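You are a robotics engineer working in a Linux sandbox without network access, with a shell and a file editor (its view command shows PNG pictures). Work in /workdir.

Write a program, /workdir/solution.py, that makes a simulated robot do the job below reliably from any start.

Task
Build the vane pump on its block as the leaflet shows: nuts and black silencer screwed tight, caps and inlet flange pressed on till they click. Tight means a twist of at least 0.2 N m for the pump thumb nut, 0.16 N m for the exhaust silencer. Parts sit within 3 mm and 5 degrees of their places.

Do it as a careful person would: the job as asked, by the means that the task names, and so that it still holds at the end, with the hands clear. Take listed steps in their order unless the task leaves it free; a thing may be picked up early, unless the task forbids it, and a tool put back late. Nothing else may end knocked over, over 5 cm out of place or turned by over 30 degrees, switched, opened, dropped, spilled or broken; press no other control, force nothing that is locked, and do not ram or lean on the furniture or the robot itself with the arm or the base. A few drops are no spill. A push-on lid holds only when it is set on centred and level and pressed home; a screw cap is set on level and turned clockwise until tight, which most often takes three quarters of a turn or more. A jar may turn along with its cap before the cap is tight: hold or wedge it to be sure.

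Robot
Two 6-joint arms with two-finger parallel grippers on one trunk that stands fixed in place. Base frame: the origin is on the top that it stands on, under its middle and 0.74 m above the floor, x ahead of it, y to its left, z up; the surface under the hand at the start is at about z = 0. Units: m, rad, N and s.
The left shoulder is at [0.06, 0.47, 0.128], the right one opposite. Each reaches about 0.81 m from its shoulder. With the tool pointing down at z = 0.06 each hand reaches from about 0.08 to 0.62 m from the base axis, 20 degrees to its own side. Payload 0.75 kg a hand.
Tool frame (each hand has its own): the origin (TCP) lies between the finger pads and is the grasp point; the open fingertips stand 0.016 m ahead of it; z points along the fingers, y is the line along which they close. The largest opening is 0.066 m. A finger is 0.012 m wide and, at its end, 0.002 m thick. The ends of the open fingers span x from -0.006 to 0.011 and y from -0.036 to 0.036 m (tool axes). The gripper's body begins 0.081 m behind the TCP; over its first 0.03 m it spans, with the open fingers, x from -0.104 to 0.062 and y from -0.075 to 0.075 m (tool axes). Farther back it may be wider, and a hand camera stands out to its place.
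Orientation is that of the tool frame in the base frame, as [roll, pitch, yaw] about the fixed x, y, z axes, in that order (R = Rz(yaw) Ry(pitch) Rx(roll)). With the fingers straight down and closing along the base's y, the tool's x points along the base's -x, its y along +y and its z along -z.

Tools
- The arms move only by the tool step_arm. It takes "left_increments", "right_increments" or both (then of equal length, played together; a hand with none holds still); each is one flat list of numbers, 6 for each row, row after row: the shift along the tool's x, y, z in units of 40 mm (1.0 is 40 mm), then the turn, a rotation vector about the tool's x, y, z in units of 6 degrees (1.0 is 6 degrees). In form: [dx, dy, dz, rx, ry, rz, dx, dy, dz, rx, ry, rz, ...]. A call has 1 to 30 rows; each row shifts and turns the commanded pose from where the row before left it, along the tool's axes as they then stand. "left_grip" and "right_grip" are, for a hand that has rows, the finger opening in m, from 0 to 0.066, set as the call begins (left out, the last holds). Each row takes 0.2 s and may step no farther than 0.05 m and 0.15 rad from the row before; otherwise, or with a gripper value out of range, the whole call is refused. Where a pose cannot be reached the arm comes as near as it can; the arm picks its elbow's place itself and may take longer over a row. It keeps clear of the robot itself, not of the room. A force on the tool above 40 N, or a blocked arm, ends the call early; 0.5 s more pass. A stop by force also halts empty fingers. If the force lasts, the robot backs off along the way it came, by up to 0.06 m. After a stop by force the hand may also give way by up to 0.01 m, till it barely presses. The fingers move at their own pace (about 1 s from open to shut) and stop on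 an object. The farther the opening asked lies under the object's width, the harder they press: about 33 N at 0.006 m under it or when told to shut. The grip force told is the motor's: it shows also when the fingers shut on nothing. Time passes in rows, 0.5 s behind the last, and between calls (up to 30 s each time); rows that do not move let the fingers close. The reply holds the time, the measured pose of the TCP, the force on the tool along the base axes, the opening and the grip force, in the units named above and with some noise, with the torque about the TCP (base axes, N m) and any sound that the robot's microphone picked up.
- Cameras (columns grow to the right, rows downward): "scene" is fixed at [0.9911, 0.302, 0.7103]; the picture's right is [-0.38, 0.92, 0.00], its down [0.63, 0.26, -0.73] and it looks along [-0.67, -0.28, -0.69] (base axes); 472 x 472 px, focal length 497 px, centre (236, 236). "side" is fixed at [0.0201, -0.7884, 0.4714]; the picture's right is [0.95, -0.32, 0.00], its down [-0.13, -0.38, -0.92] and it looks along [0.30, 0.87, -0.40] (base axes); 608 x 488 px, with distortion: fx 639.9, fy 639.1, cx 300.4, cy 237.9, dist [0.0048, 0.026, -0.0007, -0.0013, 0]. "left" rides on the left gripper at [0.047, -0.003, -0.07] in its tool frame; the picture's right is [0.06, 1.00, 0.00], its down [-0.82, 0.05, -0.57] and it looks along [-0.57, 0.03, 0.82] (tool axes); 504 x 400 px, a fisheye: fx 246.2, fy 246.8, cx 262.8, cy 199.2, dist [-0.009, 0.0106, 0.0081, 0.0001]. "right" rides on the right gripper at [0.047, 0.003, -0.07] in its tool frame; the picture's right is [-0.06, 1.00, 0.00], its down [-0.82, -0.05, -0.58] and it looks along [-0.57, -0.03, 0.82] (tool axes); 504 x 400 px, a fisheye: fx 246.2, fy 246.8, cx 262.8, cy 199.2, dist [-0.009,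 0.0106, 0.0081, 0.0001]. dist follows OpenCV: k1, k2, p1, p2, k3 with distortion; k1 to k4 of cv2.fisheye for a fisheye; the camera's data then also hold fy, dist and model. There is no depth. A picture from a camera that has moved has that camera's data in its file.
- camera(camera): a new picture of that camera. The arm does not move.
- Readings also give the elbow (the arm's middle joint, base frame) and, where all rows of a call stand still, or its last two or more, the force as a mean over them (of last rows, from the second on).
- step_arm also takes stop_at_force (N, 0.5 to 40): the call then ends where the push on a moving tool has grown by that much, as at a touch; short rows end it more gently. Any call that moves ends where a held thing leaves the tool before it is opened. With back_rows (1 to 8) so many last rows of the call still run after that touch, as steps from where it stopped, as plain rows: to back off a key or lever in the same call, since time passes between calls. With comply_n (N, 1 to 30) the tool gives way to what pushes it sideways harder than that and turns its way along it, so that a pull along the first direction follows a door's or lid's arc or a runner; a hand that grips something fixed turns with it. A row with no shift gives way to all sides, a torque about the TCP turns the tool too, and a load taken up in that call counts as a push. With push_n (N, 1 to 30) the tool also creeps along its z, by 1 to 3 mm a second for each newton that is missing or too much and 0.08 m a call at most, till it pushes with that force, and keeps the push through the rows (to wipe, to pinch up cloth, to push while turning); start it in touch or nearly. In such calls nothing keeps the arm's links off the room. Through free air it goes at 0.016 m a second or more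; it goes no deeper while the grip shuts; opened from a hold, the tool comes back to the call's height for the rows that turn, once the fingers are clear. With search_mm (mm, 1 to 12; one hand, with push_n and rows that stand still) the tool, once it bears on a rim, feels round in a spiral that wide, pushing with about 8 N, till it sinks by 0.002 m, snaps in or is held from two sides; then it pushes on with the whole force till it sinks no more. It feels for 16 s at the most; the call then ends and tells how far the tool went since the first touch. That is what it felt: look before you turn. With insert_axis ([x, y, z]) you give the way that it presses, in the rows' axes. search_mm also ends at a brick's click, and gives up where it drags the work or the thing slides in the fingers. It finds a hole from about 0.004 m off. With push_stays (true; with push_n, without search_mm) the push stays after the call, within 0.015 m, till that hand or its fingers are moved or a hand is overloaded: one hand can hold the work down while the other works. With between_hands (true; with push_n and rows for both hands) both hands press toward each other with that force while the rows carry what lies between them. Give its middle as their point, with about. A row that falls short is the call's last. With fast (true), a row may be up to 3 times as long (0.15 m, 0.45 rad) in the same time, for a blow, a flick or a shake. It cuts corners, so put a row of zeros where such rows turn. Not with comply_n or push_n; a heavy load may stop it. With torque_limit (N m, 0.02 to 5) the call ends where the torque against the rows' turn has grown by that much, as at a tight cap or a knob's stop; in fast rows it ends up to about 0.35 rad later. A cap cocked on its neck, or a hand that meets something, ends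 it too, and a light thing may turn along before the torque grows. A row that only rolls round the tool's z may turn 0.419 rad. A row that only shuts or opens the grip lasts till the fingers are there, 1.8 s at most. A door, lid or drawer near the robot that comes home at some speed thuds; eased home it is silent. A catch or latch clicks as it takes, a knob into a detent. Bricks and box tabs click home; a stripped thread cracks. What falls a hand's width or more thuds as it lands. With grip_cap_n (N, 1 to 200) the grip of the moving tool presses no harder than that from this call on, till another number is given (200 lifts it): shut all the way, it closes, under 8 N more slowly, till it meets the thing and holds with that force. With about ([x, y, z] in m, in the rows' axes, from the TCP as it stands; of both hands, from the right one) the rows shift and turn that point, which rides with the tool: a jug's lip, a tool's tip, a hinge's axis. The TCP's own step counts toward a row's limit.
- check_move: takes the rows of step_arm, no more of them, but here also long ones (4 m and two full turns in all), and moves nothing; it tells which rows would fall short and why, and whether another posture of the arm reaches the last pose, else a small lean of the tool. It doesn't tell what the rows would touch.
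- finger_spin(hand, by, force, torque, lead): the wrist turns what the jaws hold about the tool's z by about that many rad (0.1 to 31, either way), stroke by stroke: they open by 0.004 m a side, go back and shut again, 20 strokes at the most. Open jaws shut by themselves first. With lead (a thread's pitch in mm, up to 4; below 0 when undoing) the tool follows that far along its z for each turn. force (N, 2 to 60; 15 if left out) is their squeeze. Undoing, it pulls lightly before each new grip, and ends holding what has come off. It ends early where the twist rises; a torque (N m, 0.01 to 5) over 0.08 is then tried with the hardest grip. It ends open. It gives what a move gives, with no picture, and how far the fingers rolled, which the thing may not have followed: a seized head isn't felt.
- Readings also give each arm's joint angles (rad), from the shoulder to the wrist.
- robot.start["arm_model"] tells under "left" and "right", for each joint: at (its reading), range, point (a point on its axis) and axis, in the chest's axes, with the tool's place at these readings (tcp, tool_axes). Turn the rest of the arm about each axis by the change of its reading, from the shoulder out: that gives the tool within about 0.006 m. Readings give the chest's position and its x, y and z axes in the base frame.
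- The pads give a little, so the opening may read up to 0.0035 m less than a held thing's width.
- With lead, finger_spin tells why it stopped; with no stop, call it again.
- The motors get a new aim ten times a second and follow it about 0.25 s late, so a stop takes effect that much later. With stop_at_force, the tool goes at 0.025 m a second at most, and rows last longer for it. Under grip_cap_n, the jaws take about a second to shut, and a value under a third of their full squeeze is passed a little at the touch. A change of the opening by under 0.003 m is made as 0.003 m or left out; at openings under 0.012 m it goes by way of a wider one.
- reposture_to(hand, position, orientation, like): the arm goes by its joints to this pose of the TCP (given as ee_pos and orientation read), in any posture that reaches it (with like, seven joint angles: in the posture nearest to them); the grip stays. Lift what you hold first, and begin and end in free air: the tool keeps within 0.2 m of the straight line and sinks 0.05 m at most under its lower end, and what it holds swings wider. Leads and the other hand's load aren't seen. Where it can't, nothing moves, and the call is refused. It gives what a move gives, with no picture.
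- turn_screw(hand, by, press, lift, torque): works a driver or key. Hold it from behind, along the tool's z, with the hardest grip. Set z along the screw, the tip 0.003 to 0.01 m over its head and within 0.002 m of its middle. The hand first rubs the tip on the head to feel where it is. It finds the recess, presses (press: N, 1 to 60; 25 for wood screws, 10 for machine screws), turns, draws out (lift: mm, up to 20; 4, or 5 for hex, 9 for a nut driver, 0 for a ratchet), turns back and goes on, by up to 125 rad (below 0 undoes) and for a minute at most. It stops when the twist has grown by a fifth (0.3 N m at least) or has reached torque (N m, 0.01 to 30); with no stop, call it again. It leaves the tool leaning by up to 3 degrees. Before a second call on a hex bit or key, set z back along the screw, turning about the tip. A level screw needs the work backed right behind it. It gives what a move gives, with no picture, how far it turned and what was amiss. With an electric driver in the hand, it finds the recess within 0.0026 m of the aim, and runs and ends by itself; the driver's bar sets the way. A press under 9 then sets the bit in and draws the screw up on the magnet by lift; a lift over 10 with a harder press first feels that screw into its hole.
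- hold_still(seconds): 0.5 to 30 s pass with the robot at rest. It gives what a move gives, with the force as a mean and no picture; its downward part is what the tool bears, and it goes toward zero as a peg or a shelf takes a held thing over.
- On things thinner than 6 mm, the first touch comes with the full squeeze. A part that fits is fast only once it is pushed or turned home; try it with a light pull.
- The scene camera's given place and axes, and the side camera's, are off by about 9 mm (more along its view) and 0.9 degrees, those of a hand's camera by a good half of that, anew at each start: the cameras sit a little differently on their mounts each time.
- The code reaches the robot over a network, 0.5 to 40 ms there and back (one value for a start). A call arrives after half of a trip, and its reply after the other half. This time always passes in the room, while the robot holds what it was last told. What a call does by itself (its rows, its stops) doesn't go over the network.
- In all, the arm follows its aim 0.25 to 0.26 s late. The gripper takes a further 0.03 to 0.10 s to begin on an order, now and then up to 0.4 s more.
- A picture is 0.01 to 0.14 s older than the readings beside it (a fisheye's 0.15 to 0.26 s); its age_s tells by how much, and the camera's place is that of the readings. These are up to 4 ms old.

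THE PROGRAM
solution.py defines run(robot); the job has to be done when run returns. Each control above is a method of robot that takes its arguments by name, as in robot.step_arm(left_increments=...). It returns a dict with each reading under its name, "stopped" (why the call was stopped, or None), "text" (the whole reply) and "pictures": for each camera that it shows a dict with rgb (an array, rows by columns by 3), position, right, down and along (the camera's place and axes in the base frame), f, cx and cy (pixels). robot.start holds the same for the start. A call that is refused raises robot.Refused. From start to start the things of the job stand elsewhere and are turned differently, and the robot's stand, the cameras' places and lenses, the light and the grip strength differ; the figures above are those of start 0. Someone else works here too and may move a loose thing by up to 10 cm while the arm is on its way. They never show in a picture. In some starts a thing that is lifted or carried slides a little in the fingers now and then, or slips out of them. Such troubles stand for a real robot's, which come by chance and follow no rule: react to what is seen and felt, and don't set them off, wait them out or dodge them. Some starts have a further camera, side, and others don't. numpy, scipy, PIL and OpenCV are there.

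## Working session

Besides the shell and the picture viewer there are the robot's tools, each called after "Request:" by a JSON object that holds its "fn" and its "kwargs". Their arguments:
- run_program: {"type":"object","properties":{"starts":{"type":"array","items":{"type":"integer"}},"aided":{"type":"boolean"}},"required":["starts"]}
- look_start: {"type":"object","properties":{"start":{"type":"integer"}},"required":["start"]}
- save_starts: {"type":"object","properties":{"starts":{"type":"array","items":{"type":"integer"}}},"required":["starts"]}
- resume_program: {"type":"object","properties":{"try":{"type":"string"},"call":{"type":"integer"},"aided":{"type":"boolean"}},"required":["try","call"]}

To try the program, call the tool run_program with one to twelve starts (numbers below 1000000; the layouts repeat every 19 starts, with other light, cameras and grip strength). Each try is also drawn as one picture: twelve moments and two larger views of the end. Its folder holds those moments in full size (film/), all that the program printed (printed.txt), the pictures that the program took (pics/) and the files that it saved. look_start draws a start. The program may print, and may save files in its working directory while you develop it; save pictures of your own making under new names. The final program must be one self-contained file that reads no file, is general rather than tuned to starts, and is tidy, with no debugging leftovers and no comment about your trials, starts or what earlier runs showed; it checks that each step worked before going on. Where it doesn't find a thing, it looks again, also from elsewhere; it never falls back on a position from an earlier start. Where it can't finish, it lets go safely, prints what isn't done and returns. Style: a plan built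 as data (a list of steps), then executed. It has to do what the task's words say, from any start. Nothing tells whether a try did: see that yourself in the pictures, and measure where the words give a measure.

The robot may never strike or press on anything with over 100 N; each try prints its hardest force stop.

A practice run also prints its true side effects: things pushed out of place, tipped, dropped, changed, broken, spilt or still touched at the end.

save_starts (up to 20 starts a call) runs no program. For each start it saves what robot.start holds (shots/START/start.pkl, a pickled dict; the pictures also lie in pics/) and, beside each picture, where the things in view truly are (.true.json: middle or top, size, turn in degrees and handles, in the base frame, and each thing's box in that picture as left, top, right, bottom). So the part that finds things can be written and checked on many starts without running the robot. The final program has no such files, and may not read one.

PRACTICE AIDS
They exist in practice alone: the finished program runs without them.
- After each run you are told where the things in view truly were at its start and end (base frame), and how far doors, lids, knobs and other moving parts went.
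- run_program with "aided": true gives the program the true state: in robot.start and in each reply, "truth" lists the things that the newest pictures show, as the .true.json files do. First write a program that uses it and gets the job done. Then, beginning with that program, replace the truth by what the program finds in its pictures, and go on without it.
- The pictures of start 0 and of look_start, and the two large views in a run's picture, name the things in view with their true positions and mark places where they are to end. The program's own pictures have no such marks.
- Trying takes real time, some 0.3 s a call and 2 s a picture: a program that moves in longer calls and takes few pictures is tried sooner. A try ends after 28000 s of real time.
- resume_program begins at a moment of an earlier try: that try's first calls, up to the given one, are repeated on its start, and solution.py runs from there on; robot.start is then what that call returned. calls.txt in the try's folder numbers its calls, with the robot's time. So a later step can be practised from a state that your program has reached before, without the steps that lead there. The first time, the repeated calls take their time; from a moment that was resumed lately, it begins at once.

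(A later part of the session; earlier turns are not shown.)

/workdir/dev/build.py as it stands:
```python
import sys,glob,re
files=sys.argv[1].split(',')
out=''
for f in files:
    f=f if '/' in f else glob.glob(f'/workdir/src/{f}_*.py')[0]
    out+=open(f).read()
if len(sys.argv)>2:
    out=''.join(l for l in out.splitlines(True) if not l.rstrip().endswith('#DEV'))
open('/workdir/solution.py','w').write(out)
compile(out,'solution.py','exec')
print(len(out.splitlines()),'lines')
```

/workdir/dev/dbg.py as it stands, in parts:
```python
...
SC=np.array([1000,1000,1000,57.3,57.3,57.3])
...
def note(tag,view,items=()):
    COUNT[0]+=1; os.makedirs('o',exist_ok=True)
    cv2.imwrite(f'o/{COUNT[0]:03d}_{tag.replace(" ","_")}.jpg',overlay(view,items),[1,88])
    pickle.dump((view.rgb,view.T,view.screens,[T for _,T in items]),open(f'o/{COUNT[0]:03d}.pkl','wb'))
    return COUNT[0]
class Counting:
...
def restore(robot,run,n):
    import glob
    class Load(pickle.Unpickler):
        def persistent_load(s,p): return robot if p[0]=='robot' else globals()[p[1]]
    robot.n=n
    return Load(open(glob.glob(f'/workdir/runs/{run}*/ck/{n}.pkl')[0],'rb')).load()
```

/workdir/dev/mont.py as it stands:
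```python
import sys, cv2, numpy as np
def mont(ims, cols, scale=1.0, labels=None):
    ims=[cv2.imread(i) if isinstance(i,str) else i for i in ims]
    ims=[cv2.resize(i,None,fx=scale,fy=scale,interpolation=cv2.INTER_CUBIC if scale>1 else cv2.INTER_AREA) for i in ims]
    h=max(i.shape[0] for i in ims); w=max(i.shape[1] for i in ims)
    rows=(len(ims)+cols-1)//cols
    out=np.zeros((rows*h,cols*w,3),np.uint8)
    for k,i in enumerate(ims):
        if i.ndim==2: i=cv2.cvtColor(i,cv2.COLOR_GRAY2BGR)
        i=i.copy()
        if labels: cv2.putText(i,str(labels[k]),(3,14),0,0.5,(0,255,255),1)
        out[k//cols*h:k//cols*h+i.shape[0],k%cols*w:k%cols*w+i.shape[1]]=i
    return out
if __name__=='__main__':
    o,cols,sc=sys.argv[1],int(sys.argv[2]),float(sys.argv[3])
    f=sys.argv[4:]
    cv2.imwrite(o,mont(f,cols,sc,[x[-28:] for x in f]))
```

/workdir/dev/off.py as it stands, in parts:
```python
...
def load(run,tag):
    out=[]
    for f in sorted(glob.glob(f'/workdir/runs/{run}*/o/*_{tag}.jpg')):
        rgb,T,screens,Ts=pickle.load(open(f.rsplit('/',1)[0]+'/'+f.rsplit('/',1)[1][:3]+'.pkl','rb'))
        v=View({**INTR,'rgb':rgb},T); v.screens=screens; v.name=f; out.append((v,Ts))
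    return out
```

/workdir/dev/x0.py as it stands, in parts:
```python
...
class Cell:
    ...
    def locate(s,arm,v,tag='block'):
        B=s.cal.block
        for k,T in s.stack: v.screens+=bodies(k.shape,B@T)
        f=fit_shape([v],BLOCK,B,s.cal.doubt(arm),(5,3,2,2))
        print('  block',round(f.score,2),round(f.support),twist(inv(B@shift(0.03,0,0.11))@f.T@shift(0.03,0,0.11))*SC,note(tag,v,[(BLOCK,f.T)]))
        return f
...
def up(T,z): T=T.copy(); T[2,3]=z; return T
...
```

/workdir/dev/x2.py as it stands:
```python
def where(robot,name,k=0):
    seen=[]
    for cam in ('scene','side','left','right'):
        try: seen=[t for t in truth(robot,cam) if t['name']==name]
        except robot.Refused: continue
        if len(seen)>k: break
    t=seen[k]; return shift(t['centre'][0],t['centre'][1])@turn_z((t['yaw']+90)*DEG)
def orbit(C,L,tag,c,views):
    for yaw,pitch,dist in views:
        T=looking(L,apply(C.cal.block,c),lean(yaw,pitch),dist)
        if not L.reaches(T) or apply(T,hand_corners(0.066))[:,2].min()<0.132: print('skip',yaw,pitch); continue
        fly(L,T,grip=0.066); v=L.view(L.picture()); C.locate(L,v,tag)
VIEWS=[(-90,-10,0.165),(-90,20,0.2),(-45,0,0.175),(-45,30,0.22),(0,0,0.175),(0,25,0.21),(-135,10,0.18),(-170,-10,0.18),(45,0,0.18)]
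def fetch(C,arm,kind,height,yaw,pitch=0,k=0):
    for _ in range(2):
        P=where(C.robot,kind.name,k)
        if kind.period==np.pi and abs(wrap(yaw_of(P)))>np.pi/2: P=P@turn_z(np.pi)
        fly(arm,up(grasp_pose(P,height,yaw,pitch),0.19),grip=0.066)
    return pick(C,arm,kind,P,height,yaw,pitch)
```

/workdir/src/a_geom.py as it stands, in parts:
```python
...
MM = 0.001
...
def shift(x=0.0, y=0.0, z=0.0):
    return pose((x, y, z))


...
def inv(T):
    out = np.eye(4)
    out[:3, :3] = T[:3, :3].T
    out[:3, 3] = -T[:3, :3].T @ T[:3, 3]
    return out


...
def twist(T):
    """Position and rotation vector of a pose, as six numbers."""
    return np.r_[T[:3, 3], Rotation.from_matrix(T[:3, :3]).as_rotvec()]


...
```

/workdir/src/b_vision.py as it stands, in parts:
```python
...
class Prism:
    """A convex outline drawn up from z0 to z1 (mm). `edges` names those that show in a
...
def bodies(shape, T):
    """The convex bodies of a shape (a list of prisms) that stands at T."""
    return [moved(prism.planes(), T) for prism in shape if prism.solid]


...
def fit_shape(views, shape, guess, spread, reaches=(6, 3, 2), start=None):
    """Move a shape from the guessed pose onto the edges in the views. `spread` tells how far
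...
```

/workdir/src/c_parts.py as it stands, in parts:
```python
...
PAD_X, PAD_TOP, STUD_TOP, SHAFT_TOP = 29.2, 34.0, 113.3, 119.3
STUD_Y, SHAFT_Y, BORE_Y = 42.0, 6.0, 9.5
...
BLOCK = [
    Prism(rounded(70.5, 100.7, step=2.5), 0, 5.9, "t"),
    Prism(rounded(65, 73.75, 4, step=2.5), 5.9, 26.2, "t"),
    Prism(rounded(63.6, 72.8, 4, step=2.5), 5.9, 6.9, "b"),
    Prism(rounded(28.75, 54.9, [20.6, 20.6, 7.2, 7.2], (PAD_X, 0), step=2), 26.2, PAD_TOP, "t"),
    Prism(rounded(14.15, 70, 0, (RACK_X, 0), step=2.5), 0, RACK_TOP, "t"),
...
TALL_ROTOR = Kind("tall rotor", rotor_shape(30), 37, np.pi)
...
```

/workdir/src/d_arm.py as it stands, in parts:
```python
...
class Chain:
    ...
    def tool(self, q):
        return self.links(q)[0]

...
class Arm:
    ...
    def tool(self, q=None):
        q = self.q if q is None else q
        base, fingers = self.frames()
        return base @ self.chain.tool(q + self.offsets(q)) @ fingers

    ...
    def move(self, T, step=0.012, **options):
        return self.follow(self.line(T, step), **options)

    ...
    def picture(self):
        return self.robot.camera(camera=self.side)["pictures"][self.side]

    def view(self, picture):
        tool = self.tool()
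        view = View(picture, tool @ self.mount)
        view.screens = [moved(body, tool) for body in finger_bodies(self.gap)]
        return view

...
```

View /workdir/v/a.png

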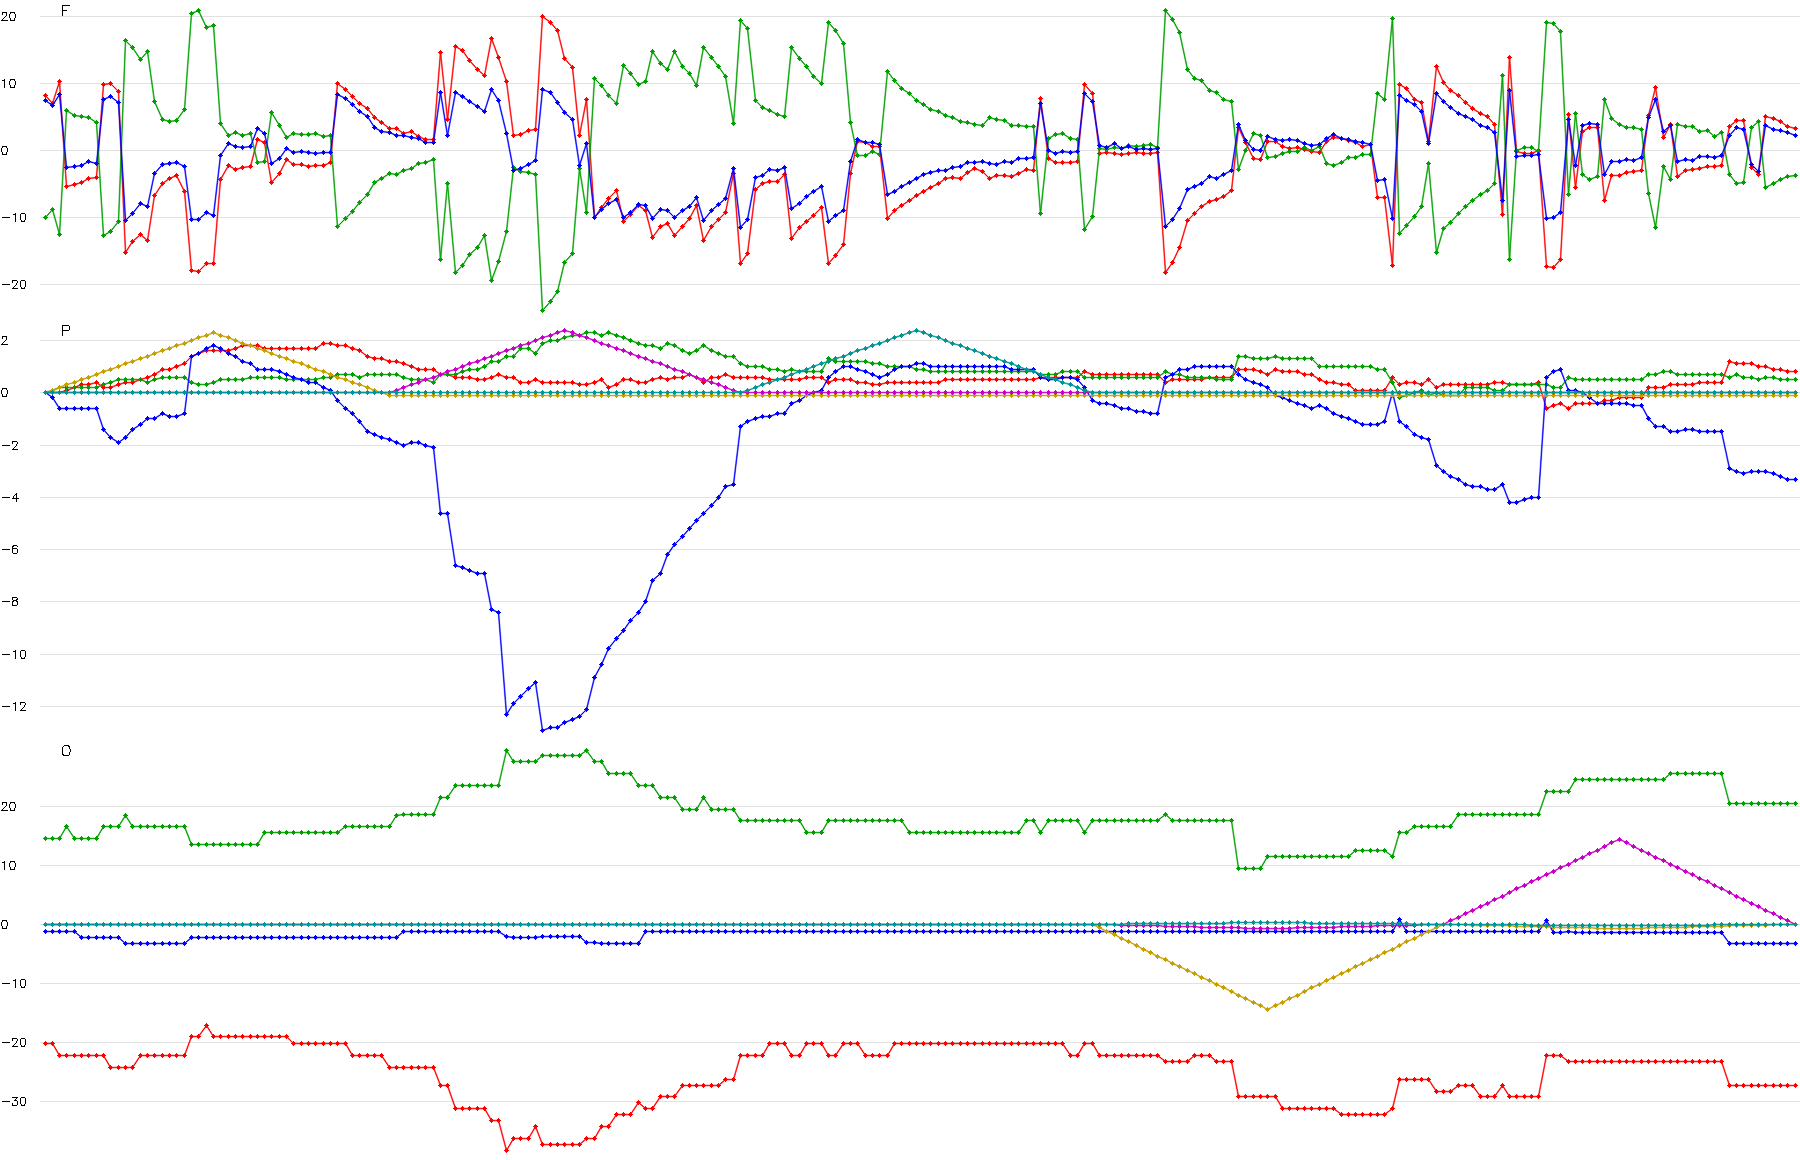

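```bash
cd /workdir; cat > dev/x6.py <<'E'
def run(robot):
    robot=Counting(robot); C,G=restore(robot,'013',132); L,R=C.arms
    place=shift((PAD_X+14.6)*MM,SHAFT_Y*MM,0.034)
    B=C.cal.block
    L.move(B@up(place,0.07)@inv(G))
    def look():
        v=L.view(L.picture()); f=C.locate(L,v); P=f.T@shift(PAD_X*MM,SHAFT_Y*MM,0.034)
        v.screens=v.screens[:4]+bodies(BLOCK[5:7],f.T); C.stack,keep=[],C.stack
        S=[Prism(p.outline,30,30,'th') for p in TALL_ROTOR.shape]
        r=fit_shape([v],S,P,(.0005,.0005,.0001,.001,.001,.05),(4,2,2)); C.stack=keep
        print('  rotor',round(r.score,2),twist(inv(P)@r.T)*SC,note('rotor',v,[(S,r.T)]))
        return f.T
    B=look(); rng=np.random.default_rng(1)
    for k in range(40):
        dx,dy=rng.uniform(-1.6,1.6,2)*(k>4)
        at=lambda z:B@shift(dx*MM,dy*MM)@up(place,z)@inv(G)
        err=lambda:twist(inv(up(place,0.064))@inv(B)@L.tool()@G)*SC
        L.move(at(0.069),step=0.004); e0=err()
        L.move(at(0.062),step=0.002,relax=False); e1=err()
        L.move(at(0.056),step=0.002,relax=False); e2=err()
        print('PECK',k,np.r_[dx,dy],e0[:3],e1[:3],e2,L.force,'IN' if e2[2]<-3 else '')
        L.sag*=0
        L.move(at(0.072),step=0.004)
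        if k%8==7: B=look()
E
python3 dev/build.py a,b,c,d,dev/dbg.py,dev/x0.py,dev/x2.py,dev/x6.py
```

```text
910 lines
```

Request:
{"fn": "resume_program", "kwargs": {"try": "013_start0", "call": 132, "aided": true}}

```text
start 0: the program ran to its end; ended at 492 s after 167 calls; force stops 0; side effects: vane tall is still touched; picture: runs/017_start0/film.png
truly, at the start (base frame, m): tall rotor middle [0.231, 0.293, 0.015], turned -158.0 degrees; tall stator middle [0.141, 0.097, 0.015], turned -82.0 degrees; dividing plate middle [0.441, 0.218, 0.005], turned 93.0 degrees; short rotor middle [0.236, -0.108, 0.01], turned -94.0 degrees; short stator middle [0.48, -0.156, 0.01], turned -164.0 degrees; end plate middle [0.288, -0.252, 0.006], turned 28.0 degrees; brown vane middle [0.24, 0.104, 0.019], turned -90.0 degrees; brown vane middle [0.24, 0.068, 0.019], turned -90.0 degrees; black vane middle [0.24, 0.032, 0.014], turned -90.0 degrees; black vane middle [0.24, -0.004, 0.014], turned -90.0 degrees; pump thumb nut middle [0.388, -0.211, 0.009], turned -166.0 degrees; pump thumb nut middle [0.321, -0.16, 0.009], turned -79.0 degrees; shaft cap middle [0.41, -0.283, 0.009], turned -96.0 degrees; inlet flange middle [0.264, 0.212, 0.015], turned 2.0 degrees; ballast cap middle [0.643, 0.255, 0.009], turned 42.0 degrees; exhaust silencer middle [0.521, -0.073, 0.016], turned 153.0 degrees
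truly, at the end (base frame, m): tall rotor middle [0.39, 0.056, 0.049], turned -90.0 degrees; tall stator middle [0.39, 0.05, 0.049], turned -90.0 degrees; dividing plate middle [0.441, 0.218, 0.005], turned 93.0 degrees; short rotor middle [0.236, -0.108, 0.01], turned -94.0 degrees; short stator middle [0.48, -0.156, 0.01], turned -164.0 degrees; end plate middle [0.288, -0.252, 0.006], turned 28.0 degrees; brown vane middle [0.405, 0.059, 0.087], turned -91.0 degrees; brown vane middle [0.24, 0.068, 0.019], turned -90.0 degrees; black vane middle [0.24, 0.032, 0.014], turned -90.0 degrees; black vane middle [0.24, -0.004, 0.014], turned -90.0 degrees; pump thumb nut middle [0.388, -0.211, 0.009], turned -166.0 degrees; pump thumb nut middle [0.321, -0.16, 0.009], turned -79.0 degrees; shaft cap middle [0.41, -0.283, 0.009], turned -96.0 degrees; inlet flange middle [0.264, 0.212, 0.015], turned 2.0 degrees; ballast cap middle [0.643, 0.255, 0.009], turned 42.0 degrees; exhaust silencer middle [0.521, -0.073, 0.016], turned 153.0 degrees
.08] [ 1.06  0.9  -7.17  0.1  -0.12  0.04] [-0.3 -0.3  5.9] IN
PECK 22 [1.09 0.03] [1.06 1.18 3.21] [ 0.8   0.65 -0.77] [ 1.8  -0.6  -1.54 -0.4  -0.38 -0.07] [ 12.8 -13.3  20.1] 
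PECK 23 [0.03 0.81] [0.61 0.46 5.73] [ 0.66  1.9  -3.27] [ 1.36  1.27 -7.25 -0.23 -0.25  0.15] [ 6.3 -5.4  7.1] IN
  block 0.74 62 [ 0.75 -0.28  0.36 -0.13 -0.05  0.  ] 7
  rotor 0.88 [-0.06  0.18  0.02 -0.   -0.    2.64] 8
PECK 24 [-1.13  1.02] [-0.82  1.59  5.94] [-0.34  1.37 -0.66] [ 0.36  1.18 -4.97 -0.06 -0.26  0.13] [ 6.1 -5.4  7.9] IN
PECK 25 [0.59 0.92] [0.96 1.37 5.82] [ 0.68  1.49 -3.18] [ 1.65  1.17 -7.28  0.05 -0.08  0.07] [ 3.9 -5.3  5.7] IN
PECK 26 [-0.99  0.97] [-1.14  1.86  5.02] [-0.11  1.82 -2.27] [ 0.9   1.69 -7.57 -0.06 -0.14  0.13] [ 7.1 -7.6  8. ] IN
PECK 27 [-0.99 -1.34] [-1.23 -0.2   6.02] [-0.54  0.27 -1.09] [ 0.09 -0.48 -1.26 -0.16 -0.49 -0.09] [ 11.6 -12.2  20.2] 
PECK 28 [1.14 1.16] [2.2  0.99 5.12] [ 1.71  2.19 -0.38] [ 1.52  1.54 -5.96 -0.16 -0.32 -0.1 ] [ 13.2 -15.4   4.2] IN
PECK 29 [ 1.2  -0.09] [1.66 0.92 3.72] [ 0.3   1.95 -5.29] [ 0.7   1.84 -7.99  0.32  0.16  0.13] [-6.2  7.8  2.5] IN
PECK 30 [-0.72 -1.58] [-0.05 -0.1   5.02] [ 0.07 -0.66 -1.1 ] [ 0.39 -1.17 -1.16 -0.28 -0.49  0.08] [ 14.6 -16.1  12.9] 
PECK 31 [0.47 0.7 ] [-0.2   3.48  2.01] [-0.2   2.09 -1.58] [ 0.5   1.19 -7.59  0.21  0.15 -0.1 ] [0.9 0.6 5. ] IN
  block 0.75 64 [ 0.52  0.07 -1.4   0.04  0.08  0.11] 9
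  rotor 0.92 [-0.06  0.27  0.01 -0.   -0.    2.49] 10
PECK 32 [ 1.07 -0.7 ] [0.91 1.06 6.38] [ 1.59  0.76 -2.92] [ 1.03  0.61 -8.13  0.16 -0.08 -0.09] [ 1.7 -0.8  5.5] IN
PECK 33 [-0.91  0.45] [-1.16  0.54  6.21] [0.08 2.11 0.58] [ 1.41  0.84 -5.91  0.06 -0.37 -0.09] [ 6.9 -4.6  9.2] IN
PECK 34 [0.98 1.48] [1.94 4.74 6.09] [2.09 3.67 0.39] [ 2.72  2.85  0.52 -0.44 -0.52  0.03] [ 10.6 -11.6  21.2] 
PECK 35 [-1.12 -0.06] [-0.82  0.96  7.59] [ 0.5   0.82 -2.2 ] [ 1.56  1.41 -8.11 -0.12 -0.26  0.19] [ 8.  -6.8  6.5] IN
PECK 36 [ 1.26 -0.25] [ 1.71 -0.02  4.88] [1.46 0.64 0.08] [ 1.85  0.94 -9.42  0.05 -0.09 -0.03] [-3.4  3.5 -0.9] IN
PECK 37 [ 0.29 -1.52] [-0.54 -0.04  1.77] [-0.65  0.66  0.27] [ 1.48 -0.36 -7.13  0.22 -0.19 -0.03] [ 4.9 -5.1  6.7] IN
PECK 38 [0.56 1.34] [1.74 2.45 3.78] [0.98 3.16 0.48] [ 1.69  2.41  0.33 -0.51 -0.63 -0.2 ] [  9.9 -11.8  19.8] 
PECK 39 [1.05 1.23] [1.23 2.42 9.39] [1.84 2.49 0.39] [ 2.41  1.96  0.32 -0.44 -0.52 -0.2 ] [ 11.5 -13.1  20. ] 
  block 0.7 61 [ 0.59  0.2   0.47 -0.03 -0.01  0.08] 11
  rotor 0.87 [ 0.01 -0.2   0.01  0.   -0.    0.22] 12
```

```bash
cd /workdir; cat runs/017_start0/printed.txt
```

```text
  block 0.71 61 [ 0.38  0.1   0.42  0.03 -0.03  0.01] 1
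  rotor 0.9 [-0.26  0.15  0.01 -0.   -0.   -0.05] 2
PECK 0 [0. 0.] [1.57 1.34 4.04] [ 0.08  0.28 -2.65] [ 0.43 -0.12 -6.45 -0.17 -0.1   0.18] [ 11.5 -11.9   6.3] IN
PECK 1 [-0.  0.] [-0.82  1.62  4.12] [-0.06  0.66  0.94] [ 0.66 -0.04 -8.26 -0.06  0.02  0.06] [ 3.6 -5.4  5.6] IN
PECK 2 [-0. -0.] [0.03 1.13 5.24] [-0.32  1.82 -0.97] [ 0.97  0.94 -6.95 -0.05 -0.15  0.29] [ 4.9 -4.   7.1] IN
PECK 3 [ 0. -0.] [0.71 0.69 5.34] [ 0.15  0.96 -2.56] [ 1.1   1.06 -7.35 -0.05 -0.04  0.18] [ 6.  -5.1  7.4] IN
PECK 4 [ 0. -0.] [1.28 1.02 4.54] [ 0.46  1.05 -3.06] [  1.69   1.31 -10.15  -0.11  -0.16   0.29] [ 11.  -10.6   8.2] IN
PECK 5 [0.81 0.12] [1.24 1.17 5.54] [ 0.96  1.28 -1.86] [ 1.07  0.79 -7.36 -0.05  0.01 -0.11] [ 5.8 -4.5  6.4] IN
PECK 6 [-0.54  0.92] [-0.01  1.9   4.35] [ 0.66  2.56 -0.87] [ 0.97  1.22 -7.16  0.06 -0.15  0.24] [ 5.6 -5.1  7.5] IN
PECK 7 [-0.63 -0.15] [0.32 1.57 4.95] [-0.15  1.61 -1.86] [ 1.07  0.65 -6.55 -0.05 -0.15  0.29] [ 5.6 -5.   8.1] IN
  block 0.72 61 [ 0.64  0.23  0.33  0.01 -0.02  0.06] 3
  rotor 0.85 [-0.14  0.36  0.02 -0.   -0.    2.58] 4
PECK 8 [-1.17 -0.31] [-0.37  0.15  3.74] [ 0.09  1.39 -2.56] [ 0.66  1.4  -5.47  0.08 -0.05  0.25] [-1.7  4.7  5.9] IN
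PECK 9 [-0.95 -0.76] [-0.95  1.61  2.72] [-0.27  0.77 -1.77] [ 1.18  0.46 -7.65 -0.14 -0.4   0.12] [ 8.6 -6.1  8.3] IN
PECK 10 [ 0.8 -0.7] [2.3  0.35 5.03] [ 1.45  0.17 -1.16] [ 0.73  0.33 -9.06 -0.04  0.01  0.18] [ 6.  -7.2  8. ] IN
PECK 11 [-0.05  1.54] [0.51 1.84 3.74] [0.42 1.93 0.34] [ 0.46  2.11 -1.11 -0.59 -0.49 -0.16] [-3.2  4.7  4.8] 
PECK 12 [1.48 0.72] [1.63 1.43 6.03] [ 1.62  1.14 -1.77] [ 1.47  1.15 -7.26 -0.03 -0.05  0.07] [ 5.3 -6.2  4.6] IN
PECK 13 [ 0.13 -0.71] [0.02 1.33 2.73] [-0.75  1.98 -0.89] [ -0.03  -0.11 -11.38   0.18   0.24  -0.16] [ 7.  -7.1  6.1] IN
PECK 14 [-1.09  1.5 ] [-1.17  3.14  3.24] [-0.15  4.69 -0.96] [ 0.15  4.13 -0.94 -0.19 -0.29  0.24] [ 8.4 -7.8 18.5] 
PECK 15 [ 0.05 -1.23] [ 0.39 -0.37  4.72] [ 0.63 -0.47  1.03] [-0.29 -0.75 -6.56 -0.16  0.    0.13] [ 1.5 -2.1  4.8] IN
  block 0.75 65 [ 0.11 -0.12  0.58 -0.02  0.11  0.03] 5
  rotor 0.92 [-0.36 -0.33  0.01  0.   -0.    0.39] 6
PECK 16 [0.4  0.89] [1.04 0.91 5.13] [ 0.28  1.91 -1.27] [ 0.48  1.39 -1.24 -0.4  -0.32 -0.07] [ 1.1  1.7 12. ] 
PECK 17 [0.36 1.34] [-0.39  2.88  5.63] [ 0.68  3.6  -1.38] [ 1.38  2.18 -1.45 -0.11 -0.31 -0.07] [  9.1 -10.9  19.9] 
PECK 18 [-1.47  0.09] [-1.14  1.47  4.52] [ 0.31  2.37 -1.37] [ 0.79  1.85 -1.44 -0.27 -0.65  0.04] [ 12.7 -13.1  20.3] 
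PECK 19 [-0.13 -1.4 ] [-0.08 -0.85  5.43] [ 0.32 -0.29 -1.98] [ 0.97 -0.39 -8.99  0.27  0.   -0.01] [ 5.6 -6.4  6.5] IN
PECK 20 [0.45 1.13] [1.42 2.22 7.03] [ 0.87  2.32 -1.46] [ 1.18  1.68 -1.44 -0.28 -0.32 -0.13] [ 5.1 -4.9 16.9] 
PECK 21 [ 0.3  -0.77] [ 0.79 -0.76  5.52] [ 0.15  0.06 -2.08] [ 1.06  0.9  -7.17  0.1  -0.12  0.04] [-0.3 -0.3  5.9] IN
PECK 22 [1.09 0.03] [1.06 1.18 3.21] [ 0.8   0.65 -0.77] [ 1.8  -0.6  -1.54 -0.4  -0.38 -0.07] [ 12.8 -13.3  20.1] 
PECK 23 [0.03 0.81] [0.61 0.46 5.73] [ 0.66  1.9  -3.27] [ 1.36  1.27 -7.25 -0.23 -0.25  0.15] [ 6.3 -5.4  7.1] IN
  block 0.74 62 [ 0.75 -0.28  0.36 -0.13 -0.05  0.  ] 7
  rotor 0.88 [-0.06  0.18  0.02 -0.   -0.    2.64] 8
PECK 24 [-1.13  1.02] [-0.82  1.59  5.94] [-0.34  1.37 -0.66] [ 0.36  1.18 -4.97 -0.06 -0.26  0.13] [ 6.1 -5.4  7.9] IN
PECK 25 [0.59 0.92] [0.96 1.37 5.82] [ 0.68  1.49 -3.18] [ 1.65  1.17 -7.28  0.05 -0.08  0.07] [ 3.9 -5.3  5.7] IN
PECK 26 [-0.99  0.97] [-1.14  1.86  5.02] [-0.11  1.82 -2.27] [ 0.9   1.69 -7.57 -0.06 -0.14  0.13] [ 7.1 -7.6  8. ] IN
PECK 27 [-0.99 -1.34] [-1.23 -0.2   6.02] [-0.54  0.27 -1.09] [ 0.09 -0.48 -1.26 -0.16 -0.49 -0.09] [ 11.6 -12.2  20.2] 
PECK 28 [1.14 1.16] [2.2  0.99 5.12] [ 1.71  2.19 -0.38] [ 1.52  1.54 -5.96 -0.16 -0.32 -0.1 ] [ 13.2 -15.4   4.2] IN
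PECK 29 [ 1.2  -0.09] [1.66 0.92 3.72] [ 0.3   1.95 -5.29] [ 0.7   1.84 -7.99  0.32  0.16  0.13] [-6.2  7.8  2.5] IN
PECK 30 [-0.72 -1.58] [-0.05 -0.1   5.02] [ 0.07 -0.66 -1.1 ] [ 0.39 -1.17 -1.16 -0.28 -0.49  0.08] [ 14.6 -16.1  12.9] 
PECK 31 [0.47 0.7 ] [-0.2   3.48  2.01] [-0.2   2.09 -1.58] [ 0.5   1.19 -7.59  0.21  0.15 -0.1 ] [0.9 0.6 5. ] IN
  block 0.75 64 [ 0.52  0.07 -1.4   0.04  0.08  0.11] 9
  rotor 0.92 [-0.06  0.27  0.01 -0.   -0.    2.49] 10
PECK 32 [ 1.07 -0.7 ] [0.91 1.06 6.38] [ 1.59  0.76 -2.92] [ 1.03  0.61 -8.13  0.16 -0.08 -0.09] [ 1.7 -0.8  5.5] IN
PECK 33 [-0.91  0.45] [-1.16  0.54  6.21] [0.08 2.11 0.58] [ 1.41  0.84 -5.91  0.06 -0.37 -0.09] [ 6.9 -4.6  9.2] IN
PECK 34 [0.98 1.48] [1.94 4.74 6.09] [2.09 3.67 0.39] [ 2.72  2.85  0.52 -0.44 -0.52  0.03] [ 10.6 -11.6  21.2] 
PECK 35 [-1.12 -0.06] [-0.82  0.96  7.59] [ 0.5   0.82 -2.2 ] [ 1.56  1.41 -8.11 -0.12 -0.26  0.19] [ 8.  -6.8  6.5] IN
PECK 36 [ 1.26 -0.25] [ 1.71 -0.02  4.88] [1.46 0.64 0.08] [ 1.85  0.94 -9.42  0.05 -0.09 -0.03] [-3.4  3.5 -0.9] IN
PECK 37 [ 0.29 -1.52] [-0.54 -0.04  1.77] [-0.65  0.66  0.27] [ 1.48 -0.36 -7.13  0.22 -0.19 -0.03] [ 4.9 -5.1  6.7] IN
PECK 38 [0.56 1.34] [1.74 2.45 3.78] [0.98 3.16 0.48] [ 1.69  2.41  0.33 -0.51 -0.63 -0.2 ] [  9.9 -11.8  19.8] 
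PECK 39 [1.05 1.23] [1.23 2.42 9.39] [1.84 2.49 0.39] [ 2.41  1.96  0.32 -0.44 -0.52 -0.2 ] [ 11.5 -13.1  20. ] 
  block 0.7 61 [ 0.59  0.2   0.47 -0.03 -0.01  0.08] 11
  rotor 0.87 [ 0.01 -0.2   0.01  0.   -0.    0.22] 12
```

```bash
cd /workdir; cat > dev/lay.py <<'E'
import json,glob,numpy as np
def layout(s):
    T={}
    for f in sorted(glob.glob(f'/workdir/shots/{s}/pics/*.true.json')):
        for t in json.load(open(f))['things']:
            T[(t['name'],tuple(t['centre']))]=t
    return list(T.values())
def rack(s):
    V=[t for t in layout(s) if 'vane' in t['name']]
    x=V[0]['centre'][0]
    for y in np.arange(-0.15,0.16,0.05):
        if all(min(abs(t['centre'][1]-y-d) for d in ((0.054,0.018) if 'brown' in t['name'] else (-0.054,-0.018)))<0.003 for t in V): return x,round(y,3)
if __name__=='__main__':
  for s in range(19):
    L=layout(s)
    try: x,y=rack(s)
    except Exception as e: print(s,'no rack',len(L)); continue
    d=lambda px,py:min(np.hypot(px-0.06,py-0.47),np.hypot(px-0.06,py+0.47))
    p=x+0.15
    print(s,(x,y),len(L),'nuts %.3f %.3f shaft %.3f far vane %.3f'%(d(p,y+0.042),d(p,y-0.042),d(p,y+0.006),d(p+0.015,y+0.006)),'ports %.3f %.3f %.3f'%tuple(d(p-0.072,y+k*0.051) for k in (1,0,-1)),
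      'far:',[(t['name'],round(d(*t['centre'][:2]),3)) for t in L if d(*t['centre'][:2])>0.56 and 'vane' not in t['name']], set(t['name'] for t in L if t['name'].split()[-1] not in 'rotor stator plate vane nut cap flange silencer'.split()))
E
python3 dev/lay.py
```

```text
0 (0.24, np.float64(0.05)) 16 nuts 0.502 0.568 shaft 0.529 far vane 0.539 ports 0.450 0.493 0.535 far: [('ballast cap', np.float64(0.621)), ('exhaust silencer', np.float64(0.608))] set()
1 (0.19, np.float64(0.05)) 16 nuts 0.470 0.540 shaft 0.500 far vane 0.508 ports 0.424 0.469 0.513 far: [] set()
2 (0.24, np.float64(0.05)) 16 nuts 0.502 0.568 shaft 0.529 far vane 0.539 ports 0.450 0.493 0.535 far: [('tall stator', np.float64(0.586))] set()
3 (0.14, np.float64(0.05)) 16 nuts 0.442 0.516 shaft 0.474 far vane 0.481 ports 0.401 0.449 0.495 far: [] set()
4 (0.19, np.float64(0.1)) 16 nuts 0.431 0.498 shaft 0.459 far vane 0.469 ports 0.381 0.424 0.470 far: [] set()
5 (0.14, np.float64(0.0)) 16 nuts 0.486 0.486 shaft 0.518 far vane 0.525 ports 0.448 0.496 0.448 far: [('pump thumb nut', np.float64(0.591))] set()
6 (0.19, np.float64(0.05)) 16 nuts 0.470 0.540 shaft 0.500 far vane 0.508 ports 0.424 0.469 0.513 far: [] set()
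7 (0.24, np.float64(0.05)) 16 nuts 0.502 0.568 shaft 0.529 far vane 0.539 ports 0.450 0.493 0.535 far: [] set()
8 (0.24, np.float64(0.05)) 16 nuts 0.502 0.568 shaft 0.529 far vane 0.539 ports 0.450 0.493 0.535 far: [('pump thumb nut', np.float64(0.646))] set()
9 (0.24, np.float64(-0.05)) 16 nuts 0.568 0.502 shaft 0.539 far vane 0.548 ports 0.535 0.493 0.450 far: [('exhaust silencer', np.float64(0.622))] set()
10 (0.19, np.float64(-0.1)) 16 nuts 0.498 0.431 shaft 0.469 far vane 0.478 ports 0.470 0.424 0.381 far: [('shaft cap', np.float64(0.587))] set()
11 (0.24, np.float64(-0.05)) 16 nuts 0.568 0.502 shaft 0.539 far vane 0.548 ports 0.535 0.493 0.450 far: [('short rotor', np.float64(0.567)), ('pump thumb nut', np.float64(0.621))] set()
12 (0.14, np.float64(0.1)) 16 nuts 0.401 0.472 shaft 0.431 far vane 0.439 ports 0.356 0.402 0.450 far: [('pump thumb nut', np.float64(0.568))] set()
13 (0.19, np.float64(0.0)) 16 nuts 0.511 0.511 shaft 0.542 far vane 0.550 ports 0.468 0.514 0.468 far: [] set()
14 (0.09, np.float64(0.0)) 16 nuts 0.464 0.464 shaft 0.498 far vane 0.503 ports 0.433 0.482 0.433 far: [] set()
15 (0.24, np.float64(-0.05)) 16 nuts 0.568 0.502 shaft 0.539 far vane 0.548 ports 0.535 0.493 0.450 far: [] set()
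16 (0.19, np.float64(0.05)) 16 nuts 0.470 0.540 shaft 0.500 far vane 0.508 ports 0.424 0.469 0.513 far: [] set()
17 (0.24, np.float64(0.05)) 16 nuts 0.502 0.568 shaft 0.529 far vane 0.539 ports 0.450 0.493 0.535 far: [('tall rotor', np.float64(0.592)), ('pump thumb nut', np.float64(0.563)), ('shaft cap', np.float64(0.591)), ('exhaust silencer', np.float64(0.637))] set()
18 (0.14, np.float64(0.05)) 16 nuts 0.442 0.516 shaft 0.474 far vane 0.481 ports 0.401 0.449 0.495 far: [] set()
```

```bash
cd /workdir; grep -l leaflet shots/*/pics/*.json | head; grep -ho '"name": "[a-z ]*"' shots/*/pics/*.true.json | sort | uniq -c; python3 - <<'E'
import cv2,sys
sys.path.insert(0,'dev')
from mont import mont
ims=[cv2.imread(f'shots/{s}/pics/000_scene.png') for s in range(19)]
ims=[cv2.resize(i,(380,380)) for i in ims]
cv2.imwrite('v/a.png',mont(ims,5,1,[str(s) for s in range(19)]))
E
```

```text
     76 "name": "ballast cap"
    152 "name": "black vane"
    152 "name": "brown vane"
     76 "name": "dividing plate"
     76 "name": "end plate"
     76 "name": "exhaust silencer"
     76 "name": "inlet flange"
    152 "name": "pump thumb nut"
     76 "name": "shaft cap"
     76 "name": "short rotor"
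     76 "name": "short stator"
     76 "name": "tall rotor"
     76 "name": "tall stator"
```

View /workdir/v/a.png

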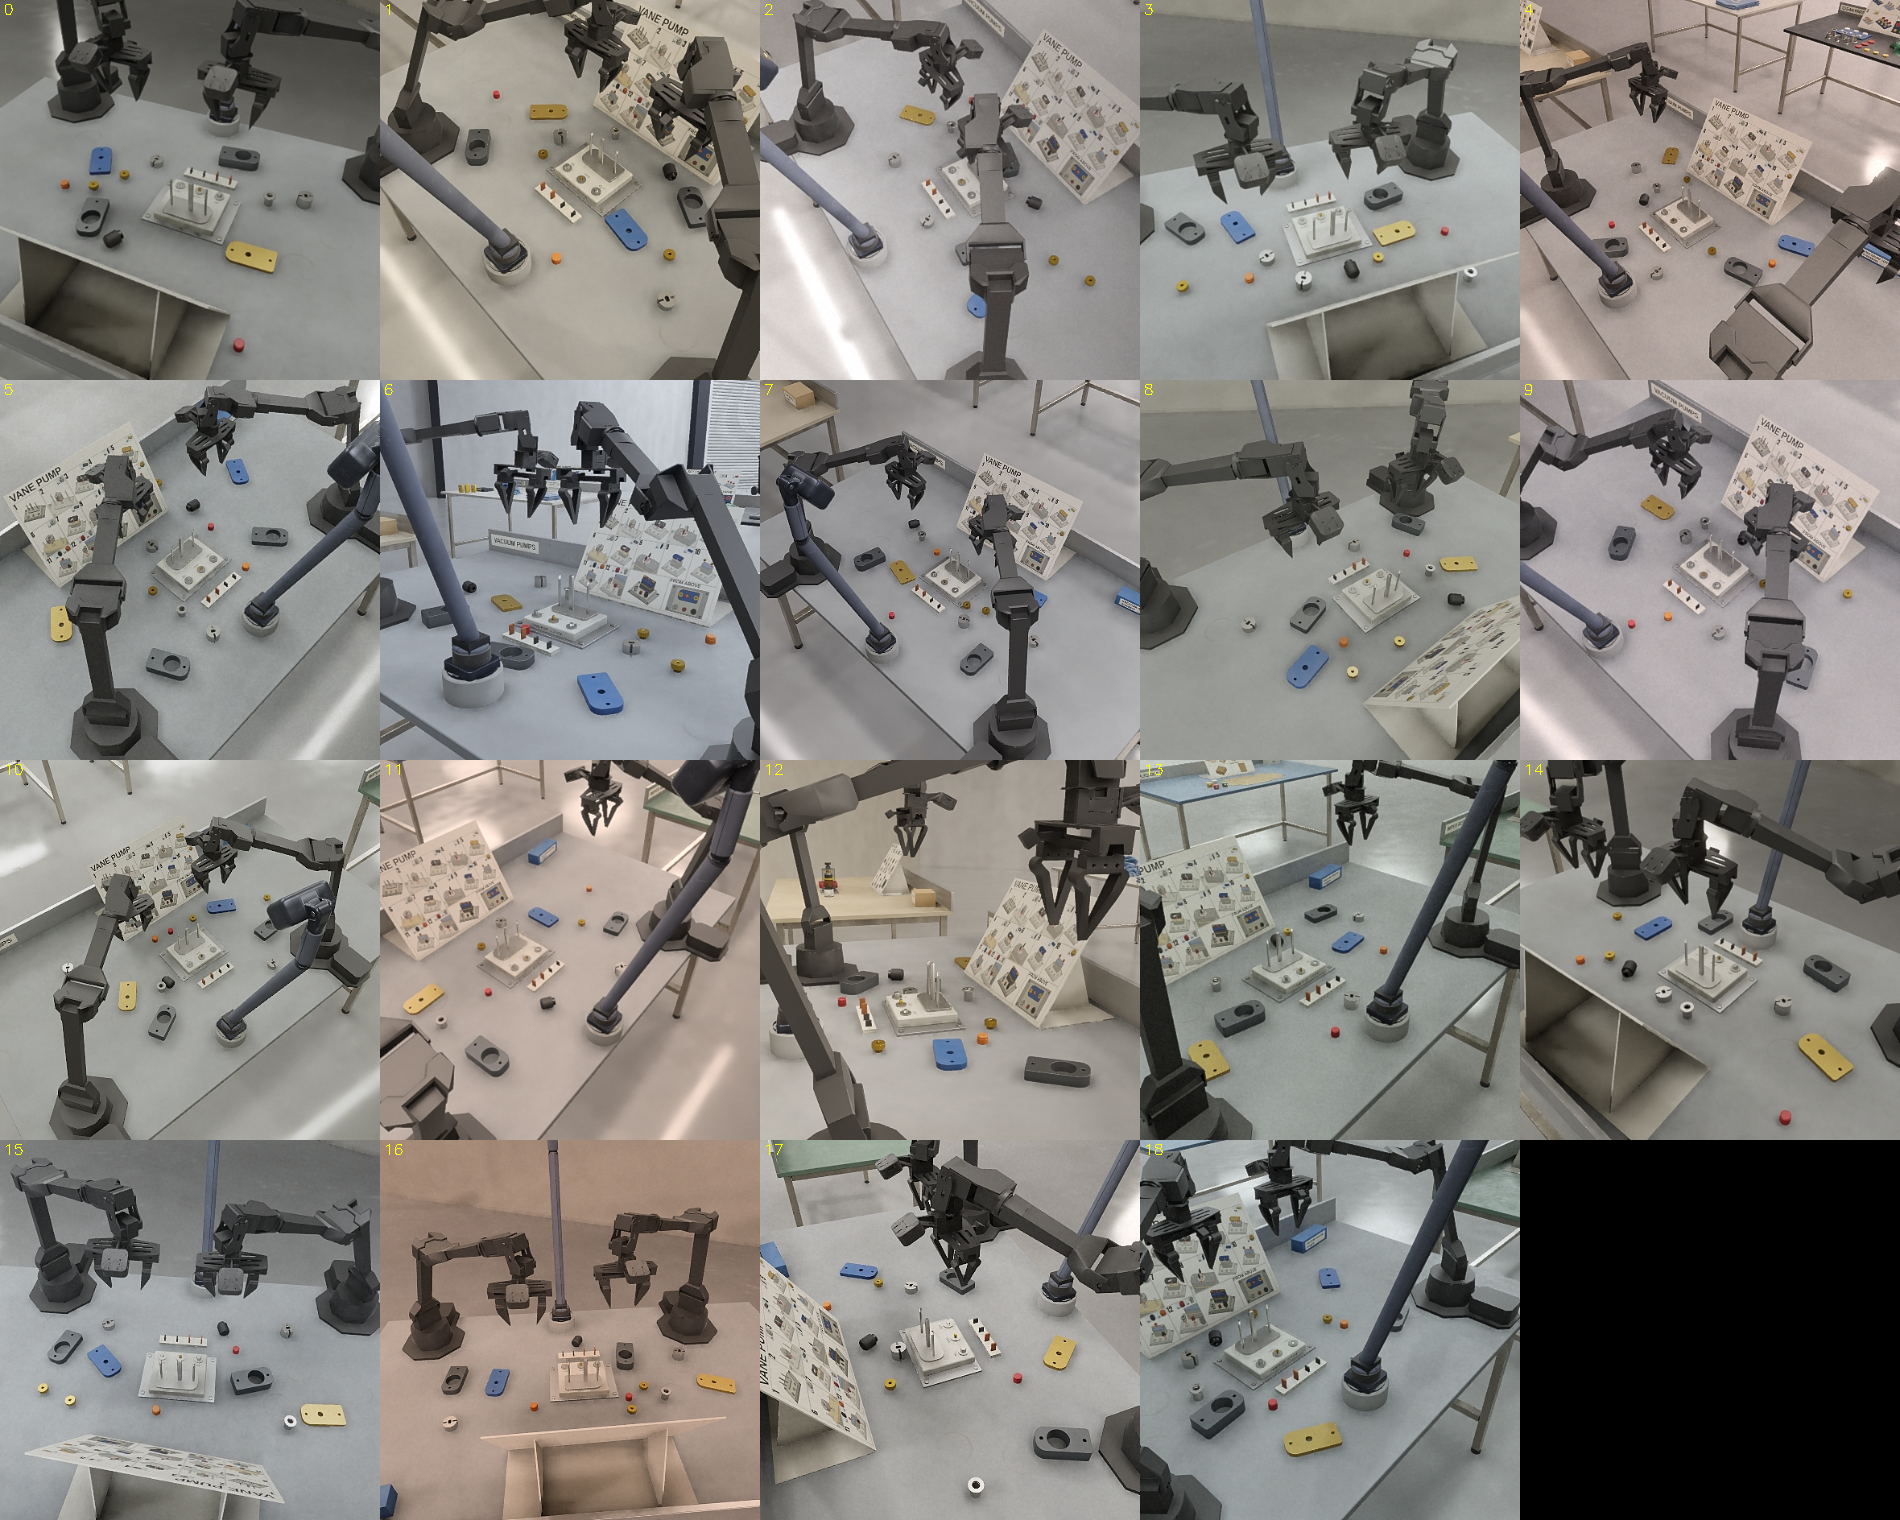

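```bash
cd /workdir; python3 - <<'E'
import cv2,sys
sys.path.insert(0,'dev')
from mont import mont
ims=[cv2.imread(f'shots/{s}/pics/000_{c}.png') for s in (0,4,5,9,10,11,12,14) for c in ('right','left')]
cv2.imwrite('v/a.png',mont(ims,4,1,[f'{s}{c}' for s in (0,4,5,9,10,11,12,14) for c in 'rl']))
E
```

```text
(no output)
```

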